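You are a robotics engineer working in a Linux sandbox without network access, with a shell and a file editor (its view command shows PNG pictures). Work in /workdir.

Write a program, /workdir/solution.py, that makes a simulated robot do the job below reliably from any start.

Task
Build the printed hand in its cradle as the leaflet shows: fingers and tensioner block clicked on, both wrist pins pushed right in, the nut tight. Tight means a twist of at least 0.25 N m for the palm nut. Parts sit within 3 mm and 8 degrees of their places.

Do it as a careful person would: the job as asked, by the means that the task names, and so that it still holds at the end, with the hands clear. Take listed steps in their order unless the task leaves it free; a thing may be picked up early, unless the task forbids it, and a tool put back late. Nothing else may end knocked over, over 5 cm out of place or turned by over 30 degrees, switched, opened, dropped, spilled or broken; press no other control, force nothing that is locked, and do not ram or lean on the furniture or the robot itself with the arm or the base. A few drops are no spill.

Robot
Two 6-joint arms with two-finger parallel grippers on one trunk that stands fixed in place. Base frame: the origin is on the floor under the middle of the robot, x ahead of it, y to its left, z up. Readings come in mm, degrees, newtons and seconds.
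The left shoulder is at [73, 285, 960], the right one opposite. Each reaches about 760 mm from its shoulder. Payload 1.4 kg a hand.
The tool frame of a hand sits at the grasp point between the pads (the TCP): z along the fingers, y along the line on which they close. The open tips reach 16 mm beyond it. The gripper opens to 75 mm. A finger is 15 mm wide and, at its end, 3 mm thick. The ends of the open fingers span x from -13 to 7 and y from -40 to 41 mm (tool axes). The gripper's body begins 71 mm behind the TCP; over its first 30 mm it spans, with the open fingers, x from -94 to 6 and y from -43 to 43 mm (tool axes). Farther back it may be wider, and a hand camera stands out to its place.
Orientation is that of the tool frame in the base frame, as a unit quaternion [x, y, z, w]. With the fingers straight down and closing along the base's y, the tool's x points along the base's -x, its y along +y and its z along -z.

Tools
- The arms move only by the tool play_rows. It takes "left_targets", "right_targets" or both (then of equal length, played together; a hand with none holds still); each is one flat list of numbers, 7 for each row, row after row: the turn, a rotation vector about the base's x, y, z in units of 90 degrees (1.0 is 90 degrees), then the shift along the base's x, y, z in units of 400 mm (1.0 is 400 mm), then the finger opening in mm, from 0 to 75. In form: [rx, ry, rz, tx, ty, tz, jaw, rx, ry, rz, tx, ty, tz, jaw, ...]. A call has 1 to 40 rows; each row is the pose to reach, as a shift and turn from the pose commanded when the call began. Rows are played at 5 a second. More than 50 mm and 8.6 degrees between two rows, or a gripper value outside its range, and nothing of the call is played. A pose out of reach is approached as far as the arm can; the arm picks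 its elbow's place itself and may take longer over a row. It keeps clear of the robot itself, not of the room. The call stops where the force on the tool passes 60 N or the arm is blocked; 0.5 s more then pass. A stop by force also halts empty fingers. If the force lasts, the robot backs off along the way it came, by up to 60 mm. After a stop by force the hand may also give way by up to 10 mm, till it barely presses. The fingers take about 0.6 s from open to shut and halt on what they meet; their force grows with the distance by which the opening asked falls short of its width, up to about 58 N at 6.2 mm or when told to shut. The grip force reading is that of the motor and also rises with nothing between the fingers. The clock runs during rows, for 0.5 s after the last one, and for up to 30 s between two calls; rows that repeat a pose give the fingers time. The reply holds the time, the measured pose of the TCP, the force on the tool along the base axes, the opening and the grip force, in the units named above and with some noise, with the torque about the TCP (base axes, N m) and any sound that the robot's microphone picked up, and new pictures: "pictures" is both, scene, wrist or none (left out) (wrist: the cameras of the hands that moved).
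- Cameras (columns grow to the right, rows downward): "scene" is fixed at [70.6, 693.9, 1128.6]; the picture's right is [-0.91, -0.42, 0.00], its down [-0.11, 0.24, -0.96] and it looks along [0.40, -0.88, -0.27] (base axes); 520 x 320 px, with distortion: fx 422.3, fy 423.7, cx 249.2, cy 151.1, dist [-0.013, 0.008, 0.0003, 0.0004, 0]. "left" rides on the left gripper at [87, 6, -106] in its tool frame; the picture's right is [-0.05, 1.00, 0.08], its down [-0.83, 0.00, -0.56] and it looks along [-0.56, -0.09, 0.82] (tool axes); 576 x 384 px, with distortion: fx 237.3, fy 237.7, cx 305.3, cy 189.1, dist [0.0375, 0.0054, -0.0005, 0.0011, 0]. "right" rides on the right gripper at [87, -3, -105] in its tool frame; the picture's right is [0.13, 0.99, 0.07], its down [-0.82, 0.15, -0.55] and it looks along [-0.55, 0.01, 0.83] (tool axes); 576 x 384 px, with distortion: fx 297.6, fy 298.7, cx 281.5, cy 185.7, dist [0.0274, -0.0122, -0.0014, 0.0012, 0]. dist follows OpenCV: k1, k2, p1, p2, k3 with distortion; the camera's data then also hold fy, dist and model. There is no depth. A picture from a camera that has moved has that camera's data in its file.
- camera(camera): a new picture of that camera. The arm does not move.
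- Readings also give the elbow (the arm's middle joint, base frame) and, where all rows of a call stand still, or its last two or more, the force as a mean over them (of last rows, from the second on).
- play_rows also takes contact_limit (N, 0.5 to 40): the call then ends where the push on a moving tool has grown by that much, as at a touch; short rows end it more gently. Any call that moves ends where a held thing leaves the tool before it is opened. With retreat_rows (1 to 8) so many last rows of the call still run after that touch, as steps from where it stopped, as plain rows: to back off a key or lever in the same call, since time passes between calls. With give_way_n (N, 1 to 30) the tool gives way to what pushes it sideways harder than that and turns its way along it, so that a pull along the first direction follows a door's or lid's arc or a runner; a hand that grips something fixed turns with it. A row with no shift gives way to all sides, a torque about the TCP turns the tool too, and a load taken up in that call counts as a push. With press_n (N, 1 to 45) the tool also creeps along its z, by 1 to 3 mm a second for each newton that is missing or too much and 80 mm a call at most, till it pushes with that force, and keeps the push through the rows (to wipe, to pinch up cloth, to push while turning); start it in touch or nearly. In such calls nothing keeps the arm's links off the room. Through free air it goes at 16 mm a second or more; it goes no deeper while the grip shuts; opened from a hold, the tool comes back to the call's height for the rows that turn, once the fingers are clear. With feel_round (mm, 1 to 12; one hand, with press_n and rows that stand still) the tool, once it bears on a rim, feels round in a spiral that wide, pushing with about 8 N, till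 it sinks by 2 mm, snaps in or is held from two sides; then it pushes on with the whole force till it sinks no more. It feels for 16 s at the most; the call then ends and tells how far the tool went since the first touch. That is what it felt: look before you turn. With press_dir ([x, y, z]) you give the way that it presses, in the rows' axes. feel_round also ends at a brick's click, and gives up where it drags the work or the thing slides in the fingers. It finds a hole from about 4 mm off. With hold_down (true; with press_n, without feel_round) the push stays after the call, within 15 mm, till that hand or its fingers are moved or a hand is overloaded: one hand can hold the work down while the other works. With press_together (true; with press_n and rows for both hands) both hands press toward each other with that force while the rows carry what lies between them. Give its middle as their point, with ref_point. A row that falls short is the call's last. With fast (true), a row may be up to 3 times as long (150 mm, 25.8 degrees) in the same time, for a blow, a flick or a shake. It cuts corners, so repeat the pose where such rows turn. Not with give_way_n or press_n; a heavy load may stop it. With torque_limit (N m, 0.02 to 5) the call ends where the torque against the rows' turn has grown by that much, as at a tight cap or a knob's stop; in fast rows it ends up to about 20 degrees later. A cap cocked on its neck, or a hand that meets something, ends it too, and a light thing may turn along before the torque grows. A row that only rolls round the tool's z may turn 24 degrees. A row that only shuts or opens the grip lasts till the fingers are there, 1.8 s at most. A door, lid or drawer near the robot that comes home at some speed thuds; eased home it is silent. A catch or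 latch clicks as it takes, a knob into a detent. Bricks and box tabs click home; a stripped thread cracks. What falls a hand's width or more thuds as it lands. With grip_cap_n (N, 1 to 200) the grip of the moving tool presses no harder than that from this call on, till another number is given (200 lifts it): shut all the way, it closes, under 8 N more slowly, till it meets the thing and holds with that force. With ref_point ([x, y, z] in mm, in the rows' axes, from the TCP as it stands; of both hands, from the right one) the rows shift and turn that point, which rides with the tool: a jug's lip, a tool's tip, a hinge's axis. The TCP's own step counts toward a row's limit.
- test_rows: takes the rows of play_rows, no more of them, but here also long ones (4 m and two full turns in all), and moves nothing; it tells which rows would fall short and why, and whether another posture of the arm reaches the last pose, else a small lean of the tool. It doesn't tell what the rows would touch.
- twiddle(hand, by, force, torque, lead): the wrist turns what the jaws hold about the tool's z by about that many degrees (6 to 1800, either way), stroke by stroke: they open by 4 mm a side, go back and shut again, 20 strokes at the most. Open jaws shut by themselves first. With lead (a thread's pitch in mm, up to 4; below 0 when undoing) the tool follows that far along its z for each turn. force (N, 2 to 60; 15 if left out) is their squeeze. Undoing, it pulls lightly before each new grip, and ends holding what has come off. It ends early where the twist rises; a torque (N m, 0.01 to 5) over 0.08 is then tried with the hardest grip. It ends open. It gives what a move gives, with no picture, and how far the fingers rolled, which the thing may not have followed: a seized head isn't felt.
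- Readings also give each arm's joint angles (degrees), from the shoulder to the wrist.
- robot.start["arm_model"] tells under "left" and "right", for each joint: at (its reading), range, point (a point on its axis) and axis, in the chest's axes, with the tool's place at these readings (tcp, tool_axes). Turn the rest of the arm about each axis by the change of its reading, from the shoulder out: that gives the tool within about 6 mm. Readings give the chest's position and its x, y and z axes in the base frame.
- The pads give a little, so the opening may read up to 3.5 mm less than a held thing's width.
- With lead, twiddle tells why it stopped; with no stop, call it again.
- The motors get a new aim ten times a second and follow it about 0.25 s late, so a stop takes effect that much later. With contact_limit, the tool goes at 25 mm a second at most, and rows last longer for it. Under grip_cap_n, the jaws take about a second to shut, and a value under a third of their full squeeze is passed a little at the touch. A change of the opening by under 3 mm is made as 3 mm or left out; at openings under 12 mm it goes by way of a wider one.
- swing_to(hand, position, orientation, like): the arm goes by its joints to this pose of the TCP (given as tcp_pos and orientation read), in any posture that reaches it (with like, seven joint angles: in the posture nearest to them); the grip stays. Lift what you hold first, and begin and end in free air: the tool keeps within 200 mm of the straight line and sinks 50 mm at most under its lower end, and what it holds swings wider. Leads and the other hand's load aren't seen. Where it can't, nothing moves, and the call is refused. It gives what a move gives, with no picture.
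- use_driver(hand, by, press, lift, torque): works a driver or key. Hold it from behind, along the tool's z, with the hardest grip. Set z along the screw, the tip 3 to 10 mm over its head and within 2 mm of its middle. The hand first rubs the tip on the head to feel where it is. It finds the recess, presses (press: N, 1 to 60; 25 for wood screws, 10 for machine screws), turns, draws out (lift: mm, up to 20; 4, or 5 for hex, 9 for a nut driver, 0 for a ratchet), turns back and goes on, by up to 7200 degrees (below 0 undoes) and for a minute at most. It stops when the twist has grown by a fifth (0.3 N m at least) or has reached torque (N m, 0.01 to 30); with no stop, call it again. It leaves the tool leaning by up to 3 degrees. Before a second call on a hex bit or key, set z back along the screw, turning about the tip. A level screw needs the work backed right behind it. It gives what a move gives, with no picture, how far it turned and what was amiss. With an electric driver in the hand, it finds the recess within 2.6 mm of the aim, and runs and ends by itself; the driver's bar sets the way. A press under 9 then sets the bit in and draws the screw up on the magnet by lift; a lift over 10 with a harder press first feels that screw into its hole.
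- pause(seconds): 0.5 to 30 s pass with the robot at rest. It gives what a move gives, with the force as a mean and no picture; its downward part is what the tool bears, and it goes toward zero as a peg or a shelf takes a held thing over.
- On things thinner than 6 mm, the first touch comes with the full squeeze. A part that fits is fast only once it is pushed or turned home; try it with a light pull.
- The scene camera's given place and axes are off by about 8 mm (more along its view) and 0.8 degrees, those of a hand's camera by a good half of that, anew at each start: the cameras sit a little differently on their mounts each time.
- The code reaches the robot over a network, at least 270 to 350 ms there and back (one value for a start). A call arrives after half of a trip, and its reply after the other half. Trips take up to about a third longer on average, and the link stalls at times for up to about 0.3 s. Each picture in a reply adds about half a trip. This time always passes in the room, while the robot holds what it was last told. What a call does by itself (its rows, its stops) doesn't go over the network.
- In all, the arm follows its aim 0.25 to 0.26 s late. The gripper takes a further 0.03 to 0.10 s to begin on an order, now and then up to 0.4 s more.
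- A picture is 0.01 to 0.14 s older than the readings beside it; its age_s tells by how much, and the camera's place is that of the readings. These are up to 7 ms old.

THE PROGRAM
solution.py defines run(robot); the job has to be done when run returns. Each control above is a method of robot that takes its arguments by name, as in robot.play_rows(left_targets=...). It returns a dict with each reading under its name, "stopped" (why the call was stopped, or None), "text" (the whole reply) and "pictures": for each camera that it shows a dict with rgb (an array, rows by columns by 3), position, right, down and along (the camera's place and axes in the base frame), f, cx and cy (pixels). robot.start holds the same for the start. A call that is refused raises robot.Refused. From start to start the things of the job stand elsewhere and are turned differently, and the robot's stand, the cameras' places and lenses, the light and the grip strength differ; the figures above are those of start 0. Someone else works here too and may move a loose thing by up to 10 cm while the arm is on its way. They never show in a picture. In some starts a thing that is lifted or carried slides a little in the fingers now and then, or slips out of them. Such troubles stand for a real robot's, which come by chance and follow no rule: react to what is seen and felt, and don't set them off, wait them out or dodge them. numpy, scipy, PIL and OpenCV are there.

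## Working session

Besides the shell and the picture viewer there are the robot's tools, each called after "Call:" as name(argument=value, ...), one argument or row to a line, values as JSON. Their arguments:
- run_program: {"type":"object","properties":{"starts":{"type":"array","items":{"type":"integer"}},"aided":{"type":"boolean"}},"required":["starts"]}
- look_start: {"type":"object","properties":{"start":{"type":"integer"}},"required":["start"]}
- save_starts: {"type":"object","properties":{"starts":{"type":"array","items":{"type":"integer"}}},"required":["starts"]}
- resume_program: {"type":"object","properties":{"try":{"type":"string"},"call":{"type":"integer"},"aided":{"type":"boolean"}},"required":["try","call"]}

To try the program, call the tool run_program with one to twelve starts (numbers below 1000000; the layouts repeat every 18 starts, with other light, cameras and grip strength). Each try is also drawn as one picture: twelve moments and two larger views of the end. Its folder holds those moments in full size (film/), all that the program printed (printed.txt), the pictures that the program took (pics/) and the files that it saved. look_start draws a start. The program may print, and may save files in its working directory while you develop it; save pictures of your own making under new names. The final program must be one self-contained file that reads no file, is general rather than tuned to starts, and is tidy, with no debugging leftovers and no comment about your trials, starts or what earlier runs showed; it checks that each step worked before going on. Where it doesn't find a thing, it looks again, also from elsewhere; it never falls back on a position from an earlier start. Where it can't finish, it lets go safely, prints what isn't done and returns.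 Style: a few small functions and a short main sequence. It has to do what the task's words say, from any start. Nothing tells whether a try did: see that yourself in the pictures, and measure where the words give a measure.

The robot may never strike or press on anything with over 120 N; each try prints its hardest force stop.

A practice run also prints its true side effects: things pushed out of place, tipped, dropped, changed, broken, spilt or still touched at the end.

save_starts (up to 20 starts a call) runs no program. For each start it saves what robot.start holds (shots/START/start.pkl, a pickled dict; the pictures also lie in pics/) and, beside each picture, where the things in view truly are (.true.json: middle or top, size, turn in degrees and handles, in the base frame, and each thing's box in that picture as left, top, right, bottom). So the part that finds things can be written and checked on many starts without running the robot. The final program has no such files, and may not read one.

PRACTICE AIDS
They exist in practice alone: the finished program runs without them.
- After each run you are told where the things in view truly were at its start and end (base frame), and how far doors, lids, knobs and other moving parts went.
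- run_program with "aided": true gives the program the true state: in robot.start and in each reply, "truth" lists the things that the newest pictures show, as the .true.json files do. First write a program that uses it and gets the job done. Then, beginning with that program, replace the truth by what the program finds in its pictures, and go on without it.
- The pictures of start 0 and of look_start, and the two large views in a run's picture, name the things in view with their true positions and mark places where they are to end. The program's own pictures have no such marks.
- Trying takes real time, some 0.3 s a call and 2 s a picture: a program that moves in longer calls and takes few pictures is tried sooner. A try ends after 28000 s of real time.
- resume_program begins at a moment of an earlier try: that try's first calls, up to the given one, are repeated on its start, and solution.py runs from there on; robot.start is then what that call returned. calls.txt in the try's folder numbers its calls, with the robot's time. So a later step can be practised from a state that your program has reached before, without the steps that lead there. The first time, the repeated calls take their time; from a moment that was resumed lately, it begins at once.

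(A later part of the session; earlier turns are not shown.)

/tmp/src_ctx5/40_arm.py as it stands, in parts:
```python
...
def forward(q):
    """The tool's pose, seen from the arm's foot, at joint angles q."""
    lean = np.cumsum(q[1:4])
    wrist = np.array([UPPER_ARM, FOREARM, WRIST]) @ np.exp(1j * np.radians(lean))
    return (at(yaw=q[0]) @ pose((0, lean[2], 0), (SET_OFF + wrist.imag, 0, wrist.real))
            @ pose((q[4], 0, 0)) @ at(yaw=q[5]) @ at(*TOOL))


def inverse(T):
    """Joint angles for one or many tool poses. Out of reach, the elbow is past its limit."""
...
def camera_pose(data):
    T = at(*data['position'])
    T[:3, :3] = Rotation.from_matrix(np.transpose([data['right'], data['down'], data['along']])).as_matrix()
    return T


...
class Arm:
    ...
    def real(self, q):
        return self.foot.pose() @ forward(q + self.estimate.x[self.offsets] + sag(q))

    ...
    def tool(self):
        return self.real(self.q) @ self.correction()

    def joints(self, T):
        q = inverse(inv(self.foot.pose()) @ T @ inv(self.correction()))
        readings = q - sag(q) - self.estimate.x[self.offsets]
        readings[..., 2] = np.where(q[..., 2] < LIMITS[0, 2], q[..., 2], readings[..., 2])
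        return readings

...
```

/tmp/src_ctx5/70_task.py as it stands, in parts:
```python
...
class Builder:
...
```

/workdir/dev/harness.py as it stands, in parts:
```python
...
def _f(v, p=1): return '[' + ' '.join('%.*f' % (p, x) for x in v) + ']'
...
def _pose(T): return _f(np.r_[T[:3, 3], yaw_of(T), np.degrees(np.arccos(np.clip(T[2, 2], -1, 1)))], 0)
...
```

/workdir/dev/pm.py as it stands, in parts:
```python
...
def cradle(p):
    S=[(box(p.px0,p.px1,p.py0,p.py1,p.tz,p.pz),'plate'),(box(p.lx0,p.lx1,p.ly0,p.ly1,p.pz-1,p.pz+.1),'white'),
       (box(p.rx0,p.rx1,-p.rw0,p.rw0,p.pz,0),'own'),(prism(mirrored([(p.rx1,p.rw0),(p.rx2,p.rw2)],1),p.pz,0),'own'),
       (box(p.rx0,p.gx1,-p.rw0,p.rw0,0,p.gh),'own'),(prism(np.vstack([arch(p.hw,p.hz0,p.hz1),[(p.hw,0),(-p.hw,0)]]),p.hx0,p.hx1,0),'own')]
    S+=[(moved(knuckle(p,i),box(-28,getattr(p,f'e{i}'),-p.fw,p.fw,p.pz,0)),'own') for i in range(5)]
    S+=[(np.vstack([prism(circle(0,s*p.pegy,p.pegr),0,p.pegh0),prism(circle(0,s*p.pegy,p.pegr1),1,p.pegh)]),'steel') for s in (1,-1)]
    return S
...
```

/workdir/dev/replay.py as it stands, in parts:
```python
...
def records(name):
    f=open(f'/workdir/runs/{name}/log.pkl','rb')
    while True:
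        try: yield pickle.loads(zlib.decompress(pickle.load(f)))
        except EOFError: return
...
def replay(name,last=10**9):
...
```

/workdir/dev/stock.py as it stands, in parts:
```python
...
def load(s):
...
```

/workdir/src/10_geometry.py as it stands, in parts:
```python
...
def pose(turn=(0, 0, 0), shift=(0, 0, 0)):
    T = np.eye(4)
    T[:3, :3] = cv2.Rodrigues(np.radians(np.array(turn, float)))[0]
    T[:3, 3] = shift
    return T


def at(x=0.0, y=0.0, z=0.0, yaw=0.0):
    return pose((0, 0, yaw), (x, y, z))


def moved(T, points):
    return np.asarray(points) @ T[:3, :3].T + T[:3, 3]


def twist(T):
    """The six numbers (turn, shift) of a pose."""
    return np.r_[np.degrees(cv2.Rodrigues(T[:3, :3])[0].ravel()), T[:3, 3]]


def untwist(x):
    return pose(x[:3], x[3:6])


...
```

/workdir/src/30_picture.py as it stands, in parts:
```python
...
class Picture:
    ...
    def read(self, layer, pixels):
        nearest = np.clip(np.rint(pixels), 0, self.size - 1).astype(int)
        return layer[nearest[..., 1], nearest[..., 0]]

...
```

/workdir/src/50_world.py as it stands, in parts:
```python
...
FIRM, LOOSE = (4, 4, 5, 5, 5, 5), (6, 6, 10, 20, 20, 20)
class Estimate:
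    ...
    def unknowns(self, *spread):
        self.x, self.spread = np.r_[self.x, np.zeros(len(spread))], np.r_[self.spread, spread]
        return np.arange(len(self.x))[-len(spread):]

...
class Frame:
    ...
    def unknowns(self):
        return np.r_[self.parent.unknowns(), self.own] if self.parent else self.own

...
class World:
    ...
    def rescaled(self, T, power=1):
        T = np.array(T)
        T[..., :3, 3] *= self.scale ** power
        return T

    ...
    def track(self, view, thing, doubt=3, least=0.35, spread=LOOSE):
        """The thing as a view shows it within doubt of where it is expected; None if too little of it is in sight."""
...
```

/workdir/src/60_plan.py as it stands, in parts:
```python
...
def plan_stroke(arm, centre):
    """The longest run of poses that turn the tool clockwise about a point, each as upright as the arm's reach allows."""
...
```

View /workdir/v/a.png

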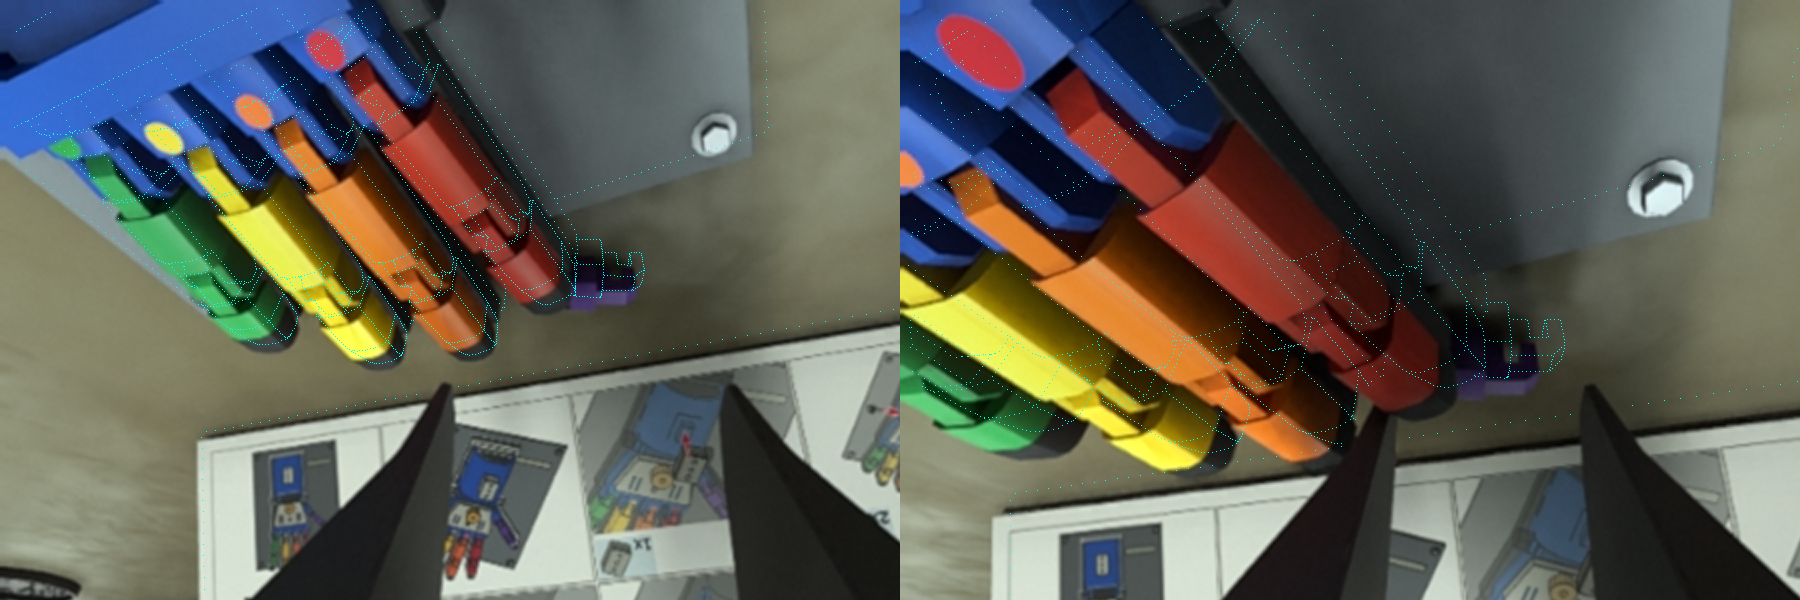

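```bash
cd /workdir && python3 - <<'E'
exec(open('dev/replay.py').read())
foot=at(60,-300,960)
for i,(nm,k,r) in enumerate(records('019_start18')):
    if i==0: 
        T = at(*r['right_tcp_pos']); T[:3, :3] = Rotation.from_quat(r['right_orientation']).as_matrix(); br=inv(T)@camera_pose(r['pictures']['right'])
    if i>618: break
    if i<586: continue
    if nm=='camera':
        p=r['pictures']['right']; print(i,'cam',_f(twist(inv(T@br)@camera_pose(p))),p.get('age_s')); continue
    T = at(*r['right_tcp_pos']); T[:3, :3] = Rotation.from_quat(r['right_orientation']).as_matrix()
    q=inverse(inv(foot)@T)
    print(i,r['t'],len(k.get('right_targets',[]))//7,r['right_tcp_pos'],_f(q),r['right_joint angles'],r['right_ft_force'],_f((foot@forward(q)-T)[:3,3]))
E
```

```text
586 1008.2 5 [583.1, -199.2, 843.0] [11.8 53.5 44.6 59.7 0.3 -9.6] [11.8, 53.5, 0.0, 58.4, 45.9, 90.3, -9.6] [-0.1, -0.8, -1.4] [0.0 0.0 0.0]
587 1010.2 3 [583.6, -199.4, 844.2] [11.8 53.4 44.5 59.8 0.3 -9.6] [11.7, 53.4, 0.0, 58.3, 46.0, 90.3, -9.6] [1.2, 0.0, -1.1] [0.0 0.0 0.0]
588 cam [-0.1 0.0 0.1 -0.1 -0.3 -0.3] 0.128
589 1016.0 15 [602.4, -184.5, 844.9] [13.4 65.1 21.7 73.4 10.3 22.4] [13.4, 64.9, 0.0, 35.9, 59.3, 100.3, 22.3] [-8.1, -2.7, -1.0] [0.0 -0.0 0.0]
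590 cam [-0.1 0.1 0.0 0.7 -0.6 -0.2] 0.111
591 1019.3 3 [602.7, -183.6, 844.3] [13.5 65.4 21.3 73.5 10.4 22.3] [13.5, 65.5, 0.0, 34.9, 59.8, 100.4, 22.4] [-4.7, -1.6, 0.0] [0.0 0.0 -0.0]
592 1021.5 6 [626.1, -187.5, 789.8] [12.6 76.0 12.8 70.0 10.0 19.9] [12.7, 76.4, 0.0, 25.8, 56.6, 100.0, 19.9] [-7.0, -1.0, 2.1] [-0.7 -0.2 -0.1]
593 1022.9 1 [625.8, -185.4, 790.1] [12.9 76.0 12.8 70.1 10.0 20.0] [12.8, 76.7, 0.0, 25.1, 57.1, 100.0, 20.0] [6.1, 1.8, 4.8] [-0.9 -0.2 -0.1]
594 1024.1 1 [624.8, -184.8, 789.3] [12.9 76.1 12.8 70.1 10.2 20.5] [12.9, 76.0, 0.0, 26.7, 56.3, 100.1, 20.5] [6.5, 1.2, 5.1] [-0.1 -0.0 -0.0]
595 1025.4 1 [624.4, -185.8, 789.1] [12.8 75.3 14.4 69.2 9.9 20.3] [12.8, 75.4, 0.0, 27.9, 55.6, 99.9, 20.4] [5.8, 2.1, 5.7] [0.0 0.0 0.0]
596 1026.6 1 [625.2, -186.7, 789.3] [12.7 76.1 12.8 70.1 9.9 20.3] [12.7, 76.2, 0.0, 26.3, 56.5, 100.0, 20.3] [-6.4, -2.0, 3.7] [-0.3 -0.1 -0.0]
597 cam [-0.1 0.0 0.1 0.4 -0.1 -0.5] 0.117
598 1029.3 1 [625.7, -188.2, 789.1] [12.4 76.1 12.8 70.1 9.4 20.2] [12.4, 76.2, 0.0, 26.2, 56.5, 99.5, 20.3] [-2.1, 1.0, 7.0] [-0.4 -0.1 -0.1]
599 1030.5 1 [625.6, -189.1, 789.4] [12.2 76.0 12.8 70.1 9.0 20.2] [12.2, 76.2, 0.0, 26.2, 56.6, 99.0, 20.2] [0.0, 2.4, 7.3] [-0.2 -0.0 -0.0]
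600 1032.0 1 [624.6, -188.4, 789.2] [12.3 75.2 14.6 69.2 9.1 20.3] [12.3, 75.2, 0.0, 28.2, 55.5, 99.2, 20.3] [4.6, 3.8, 6.1] [-0.0 -0.0 0.0]
601 1033.4 1 [627.5, -192.5, 789.7] [12.0 76.0 12.8 70.2 9.6 20.1] [12.0, 78.1, 0.0, 22.2, 58.7, 99.5, 20.1] [-4.8, 0.1, 5.4] [-1.6 -0.3 -0.2]
602 1034.7 1 [626.5, -191.7, 789.4] [12.1 76.0 12.8 70.3 9.5 20.1] [12.1, 77.1, 0.0, 24.5, 57.5, 99.5, 20.1] [-2.6, 1.6, 4.5] [-1.2 -0.3 -0.2]
603 1035.9 1 [625.7, -191.1, 788.9] [12.1 76.1 12.8 70.2 9.5 20.2] [12.1, 76.3, 0.0, 26.0, 56.7, 99.5, 20.1] [-2.2, 1.9, 5.8] [-0.5 -0.1 -0.1]
604 1037.1 1 [625.9, -191.6, 789.1] [12.1 76.1 12.8 70.2 9.5 20.0] [12.1, 76.7, 0.0, 25.2, 57.2, 99.5, 20.0] [-1.4, 2.9, 5.8] [-0.6 -0.1 -0.1]
605 1038.4 1 [625.2, -191.2, 788.8] [12.1 76.1 12.9 70.2 9.5 20.1] [12.2, 76.0, 0.0, 26.9, 56.3, 99.6, 20.2] [-6.5, 1.6, 6.1] [-0.0 -0.0 0.0]
606 1040.0 3 [619.7, -197.1, 780.3] [11.8 76.2 14.3 70.2 9.9 19.5] [11.9, 75.9, 0.0, 28.6, 56.2, 100.0, 19.6] [-2.8, 1.8, 4.1] [0.0 -0.0 -0.0]
607 1042.0 5 [600.3, -214.4, 806.3] [11.0 73.3 13.8 77.9 11.4 19.1] [11.0, 73.2, 0.0, 27.7, 64.1, 101.4, 19.1] [1.0, 1.5, -1.2] [-0.0 -0.0 -0.0]
608 1047.4 12 [477.6, -241.1, 904.8] [11.2 26.8 74.7 60.5 2.7 -20.3] [11.2, 26.8, 0.0, 88.4, 46.7, 92.7, -20.3] [-0.1, 0.1, -0.9] [0.0 0.0 0.0]
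609 1050.9 12 [619.5, -213.7, 845.3] [10.4 55.7 41.3 60.5 -8.3 -66.8] [10.3, 55.7, 0.0, 55.2, 46.6, 81.6, -66.9] [-8.9, -1.2, -1.4] [-0.0 -0.0 0.0]
610 cam [-0.2 -0.0 -0.0 -0.3 -0.4 -1.2] 0.112
611 1056.3 12 [471.9, -229.5, 903.2] [12.6 24.3 79.0 56.6 2.2 -19.5] [12.6, 24.2, 0.0, 92.9, 42.8, 92.1, -19.5] [-1.5, -0.6, -0.2] [-0.0 0.0 0.0]
612 1059.8 12 [602.1, -187.8, 844.7] [13.2 65.9 20.3 74.5 10.2 20.2] [13.2, 65.7, 0.0, 34.3, 60.5, 100.2, 20.2] [2.4, 0.5, 0.7] [0.0 -0.0 -0.0]
613 cam [0.0 0.1 0.0 0.9 -1.0 -0.3] 0.116
614 1063.1 3 [601.4, -186.7, 844.1] [13.3 65.9 20.4 74.5 10.2 20.2] [13.3, 65.8, 0.0, 34.3, 60.6, 100.2, 20.3] [-2.8, -1.0, 0.4] [0.0 -0.0 0.0]
615 1065.4 6 [619.2, -189.2, 804.0] [12.7 73.6 14.4 71.8 10.2 20.4] [12.7, 73.5, 0.0, 28.2, 58.0, 100.2, 20.4] [-3.5, -0.7, 5.5] [-0.0 -0.0 0.0]
616 1066.8 2 [624.5, -188.4, 789.4] [12.6 76.0 12.8 70.5 10.2 20.6] [12.6, 77.4, 0.0, 23.8, 58.3, 100.2, 20.6] [-0.7, 0.3, 8.3] [-0.8 -0.2 -0.1]
617 cam [0.0 -0.0 0.0 0.0 0.2 -0.1] 0.128
618 1072.0 13 [482.4, -402.3, 895.7] [-12.8 30.2 71.4 60.1 5.6 13.2] [-12.8, 30.2, 0.0, 85.2, 46.3, 95.7, 13.3] [-3.2, 1.2, -0.7] [-0.0 0.0 0.0]
```

```bash
cd /workdir && cat > /tmp/t1.py <<'E'
exec(open('dev/replay.py').read())
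import io
from scipy.optimize import least_squares
_l=Builder.look
R=[]
def l2(b,skip=None):
    v=_l(b,skip); w=b.world; arm=b.arm
    S=[s for t in [b.cradle,*b.parts] if t.frame and not (t is skip and b.grasp) and (s:=w.track(v,t,10,0.1 if t.shape.radius>60 else 0.4,FIRM)) and s.edges>0.4]
    if len(S)>=2:
        q=v.tool.parent.pose.args[0]
        W=[]
        for s in S:
            ray = s.pose[:3, :3].T @ moved(s.pose, s.thing.shape.middle)
            doubt = inv(s.firmness + np.eye(6) * 1e-4) + np.diag([12 / s.thing.shape.radius] * 3 + [0.25] * 3) ** 2
            doubt[3:, 3:] += np.outer(ray, ray) * (0.6 / s.thing.shape.radius) ** 2
            W.append(np.linalg.cholesky(inv(doubt)).T)
        def f(x):
            C=arm.real(q)@untwist(x)@arm.bracket.pose()
            return np.concatenate([Wi@twist(inv(s.pose)@w.rescaled(inv(C)@s.thing.pose(),-1)) for s,Wi in zip(S,W)]+[x/[2,2,2,10,10,10]])
        o=least_squares(f,np.zeros(6),loss='soft_l1',diff_step=None,x_scale=1)
        d=arm.real(q)@untwist(o.x); T=arm.real(q)
        R.append((LOG.n,arm.side,q,o.x,len(S),arm.force,d))
        print(LOG.n,arm.side[0],len(S),_f(q,0),'rot',_f(T[:3,:3]@o.x[:3]),'mm',_f(T[:3,:3]@o.x[3:]),'H' if b.grasp else '',file=sys.stderr) if norm(o.x[3:])>3 and len(S)>2 else 0
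    return v
Builder.look=l2
with contextlib.redirect_stdout(io.StringIO()) as o: replay('019_start18',618)
pickle.dump(R,open('/tmp/R.p','wb')); print(len(R),np.median([norm(r[3][3:]) for r in R]))
for a in B.arms: print(_f(B.world.estimate.x[a.unknowns()],2),_f(B.world.estimate.x[a.bracket.own],2))
E
time python3 /tmp/t1.py
```

```text
98 1.2223841741852275
[0.22 -0.68 0.01 -2.00 5.07 0.52 0.72 -0.16 0.55 -0.95 2.60 -2.82] [-0.20 0.17 -0.05 3.26 0.21 -9.10]
[-0.34 -0.85 -0.01 14.42 -5.17 -3.51 -0.87 0.15 0.27 3.26 -2.90 3.16] [0.23 0.08 -0.02 -3.13 -5.29 3.25]258 r 9 [-17 58 34 86 -8 -98] rot [-0.2 0.1 0.2] mm [-2.8 3.1 0.3] 
590 r 11 [13 65 23 73 10 22] rot [0.1 -0.1 0.4] mm [-7.3 4.9 -1.2] 
613 r 10 [13 66 21 74 10 20] rot [-0.5 0.1 1.0] mm [-8.3 8.2 -3.2] 

real	1m57.154s
user	1m54.907s
sys	0m0.511s
```

```bash
cd /workdir && python3 - <<'E'
exec(open('solution.py').read())
R=[r for r in pickle.load(open('/tmp/R.p','rb')) if r[1]=='right']
def pr(r):
    M=at(yaw=-r[2][0])[:3,:3]@r[6][:3,:3]
    print(r[0],r[4],_f(r[2],0),'rot',_f(M@r[3][:3]),'mm',_f(M@r[3][3:]))
for r in sorted(R,key=lambda r:r[2][2])[:14]: pr(r)
print()
for r in sorted(R,key=lambda r:-r[2][4])[:8]: pr(r)
E
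```

```text
613 10 [13 66 21 74 10 20] rot [-0.5 0.3 1.0] mm [-6.3 9.7 -3.2]
590 11 [13 65 23 73 10 22] rot [0.0 -0.1 0.4] mm [-6.0 6.4 -1.2]
258 9 [-17 58 34 86 -8 -98] rot [-0.3 0.1 0.2] mm [-3.6 2.1 0.3]
499 9 [8 57 35 66 3 -4] rot [0.4 0.4 0.1] mm [-1.0 1.0 -0.8]
369 2 [32 62 35 51 -8 -20] rot [-0.2 -0.3 -0.5] mm [-0.9 0.6 -2.1]
267 5 [-18 62 35 82 -8 -98] rot [-0.5 -0.2 0.2] mm [-2.3 0.9 0.6]
361 3 [32 65 37 46 -8 -20] rot [-0.0 -0.1 -0.2] mm [0.2 -1.3 -0.1]
442 9 [4 57 39 64 2 -1] rot [0.3 0.2 0.0] mm [-0.9 -0.4 -1.2]
262 6 [-17 63 39 76 -8 -98] rot [-0.2 0.0 0.5] mm [-1.6 2.0 0.7]
610 11 [10 55 42 60 -9 -67] rot [-0.0 -0.2 0.3] mm [0.2 2.5 -0.3]
82 4 [22 60 42 46 10 12] rot [0.0 0.0 0.3] mm [-0.4 0.8 -1.2]
419 8 [4 54 42 62 1 -1] rot [0.1 0.3 -0.2] mm [0.1 -2.0 -0.4]
321 7 [53 54 42 81 13 94] rot [0.0 -0.0 0.1] mm [1.1 1.5 0.4]
523 10 [8 55 42 60 2 -4] rot [0.2 0.4 0.2] mm [0.1 1.1 -1.4]

399 4 [-3 8 132 41 19 97] rot [-0.2 0.3 0.1] mm [0.4 -0.1 -0.2]
396 5 [-1 -2 125 58 19 102] rot [0.1 -0.0 0.0] mm [-0.3 -0.5 -0.9]
416 4 [-3 1 128 51 19 99] rot [0.0 0.0 0.1] mm [0.4 0.7 -0.4]
152 3 [-31 18 118 44 15 103] rot [0.2 0.1 0.1] mm [-0.2 0.7 -0.2]
148 4 [-30 9 113 59 15 104] rot [0.3 -0.0 0.2] mm [-0.5 0.7 0.2]
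212 6 [40 34 84 61 14 96] rot [0.1 -0.1 -0.1] mm [-0.2 -0.8 0.4]
158 3 [-31 13 115 52 14 104] rot [0.2 -0.2 0.1] mm [-0.5 0.1 -0.7]
331 4 [53 54 47 76 14 95] rot [0.1 0.1 0.2] mm [-0.3 1.7 -0.3]
```

```bash
cd /workdir && cat dev/t_all.py; python3 - <<'E'
exec(open('dev/stock.py').read())
for s in (18,19,20,21,22,23,24,25,26,29,30,32):
    b,w=load(s); c=b.cradle.pose()
    out=[]
    for a in b.arms:
        d=c[:2,3]-a.foot.base[:2,3]; sh=(a.foot.pose()-a.foot.base)[:3,3]
        P=plan_stroke(a,c@at(2,0,40)) if norm(d)<560 else []
        out.append('%s r=%.0f shift %s n=%d q2min %.0f'%(a.side[0],norm(d),_f(sh,0),len(P),a.joints(P)[:,2].min() if len(P) else 0))
    print(s,_pose(c),*out,sep=' | ')
E
```

```text
exec(open('dev/stock.py').read())
for s in map(int,sys.argv[1:]):
    b,w=load(s); out=[]
    for p in b.parts:
        seq=''
        try:
            for k in range(4):
                if not p.frame: seq='?'; g=mountings(w,b.arms,p)[0]; break
                g,relay=plan(w,b.arms,p,b.cradle); seq+='%s%.0f'%(g.arm.side[0],g.cost)
                if relay is None: break
                w.put(p,relay,w.table,ON_TABLE)
        except Trouble as t: seq+='FAIL'
        w.put(p,p.base.pose()@w.rescaled(p.places[0]),p.base,IN_PLACE)
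        if p.colour in FINGERS:
            spot=p.pose()@w.rescaled(at(p.shape.middle[0],0,18)); arm,T,a=plan_bridge(w,b.arms,b.parts[0],spot,ON_PALM+ON_LINKS*(p.base is not b.parts[0]))
            seq+='/%s%.0f,%.0f'%(arm.side[0].upper(),arm.strain(T),np.degrees(np.arccos(-T[2,2])))
        if p.name=='nut': seq+='/%d'%(7*len(plan_stroke(g.arm,p.pose()@at(z=7))))
        out.append(seq)
    print(s,*out,flush=True)
18 | [462 -270 763 7 0] | l r=697 shift [-2 4 -1] n=0 q2min 0 | r r=403 shift [15 -5 -3] n=35 q2min 68
19 | [378 -289 759 7 0] | l r=669 shift [11 -3 -0] n=0 q2min 0 | r r=318 shift [0 -4 -1] n=34 q2min 93
20 | [343 -350 766 -3 0] | l r=709 shift [7 -2 -2] n=0 q2min 0 | r r=287 shift [-10 2 -1] n=34 q2min 98
21 | [344 -353 750 -4 0] | l r=712 shift [13 2 -1] n=0 q2min 0 | r r=289 shift [-9 -3 -1] n=35 q2min 99
22 | [420 -349 753 -1 0] | l r=742 shift [-9 -3 -2] n=0 q2min 0 | r r=363 shift [-8 -0 -0] n=34 q2min 76
23 | [424 -322 752 3 0] | l r=720 shift [3 -3 -1] n=0 q2min 0 | r r=364 shift [7 1 -2] n=34 q2min 80
24 | [505 -247 766 3 0] | l r=705 shift [-3 -4 -1] n=0 q2min 0 | r r=448 shift [-8 -1 -1] n=34 q2min 37
25 | [436 237 766 -4 0] | l r=381 shift [-9 1 -1] n=34 q2min 68 | r r=655 shift [-8 7 -2] n=0 q2min 0
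26 | [390 -281 754 3 0] | l r=668 shift [-7 3 -0] n=0 q2min 0 | r r=330 shift [9 -4 -1] n=35 q2min 92
29 | [502 148 754 -6 0] | l r=467 shift [-11 -0 -1] n=34 q2min 30 | r r=630 shift [12 -0 -2] n=0 q2min 0
30 | [461 -114 764 6 0] | l r=577 shift [17 1 -1] n=0 q2min 0 | r r=442 shift [-20 -7 -0] n=34 q2min 38
32 | [457 211 759 -2 0] | l r=407 shift [4 2 -2] n=35 q2min 63 | r r=647 shift [10 1 -2] n=0 q2min 0
```

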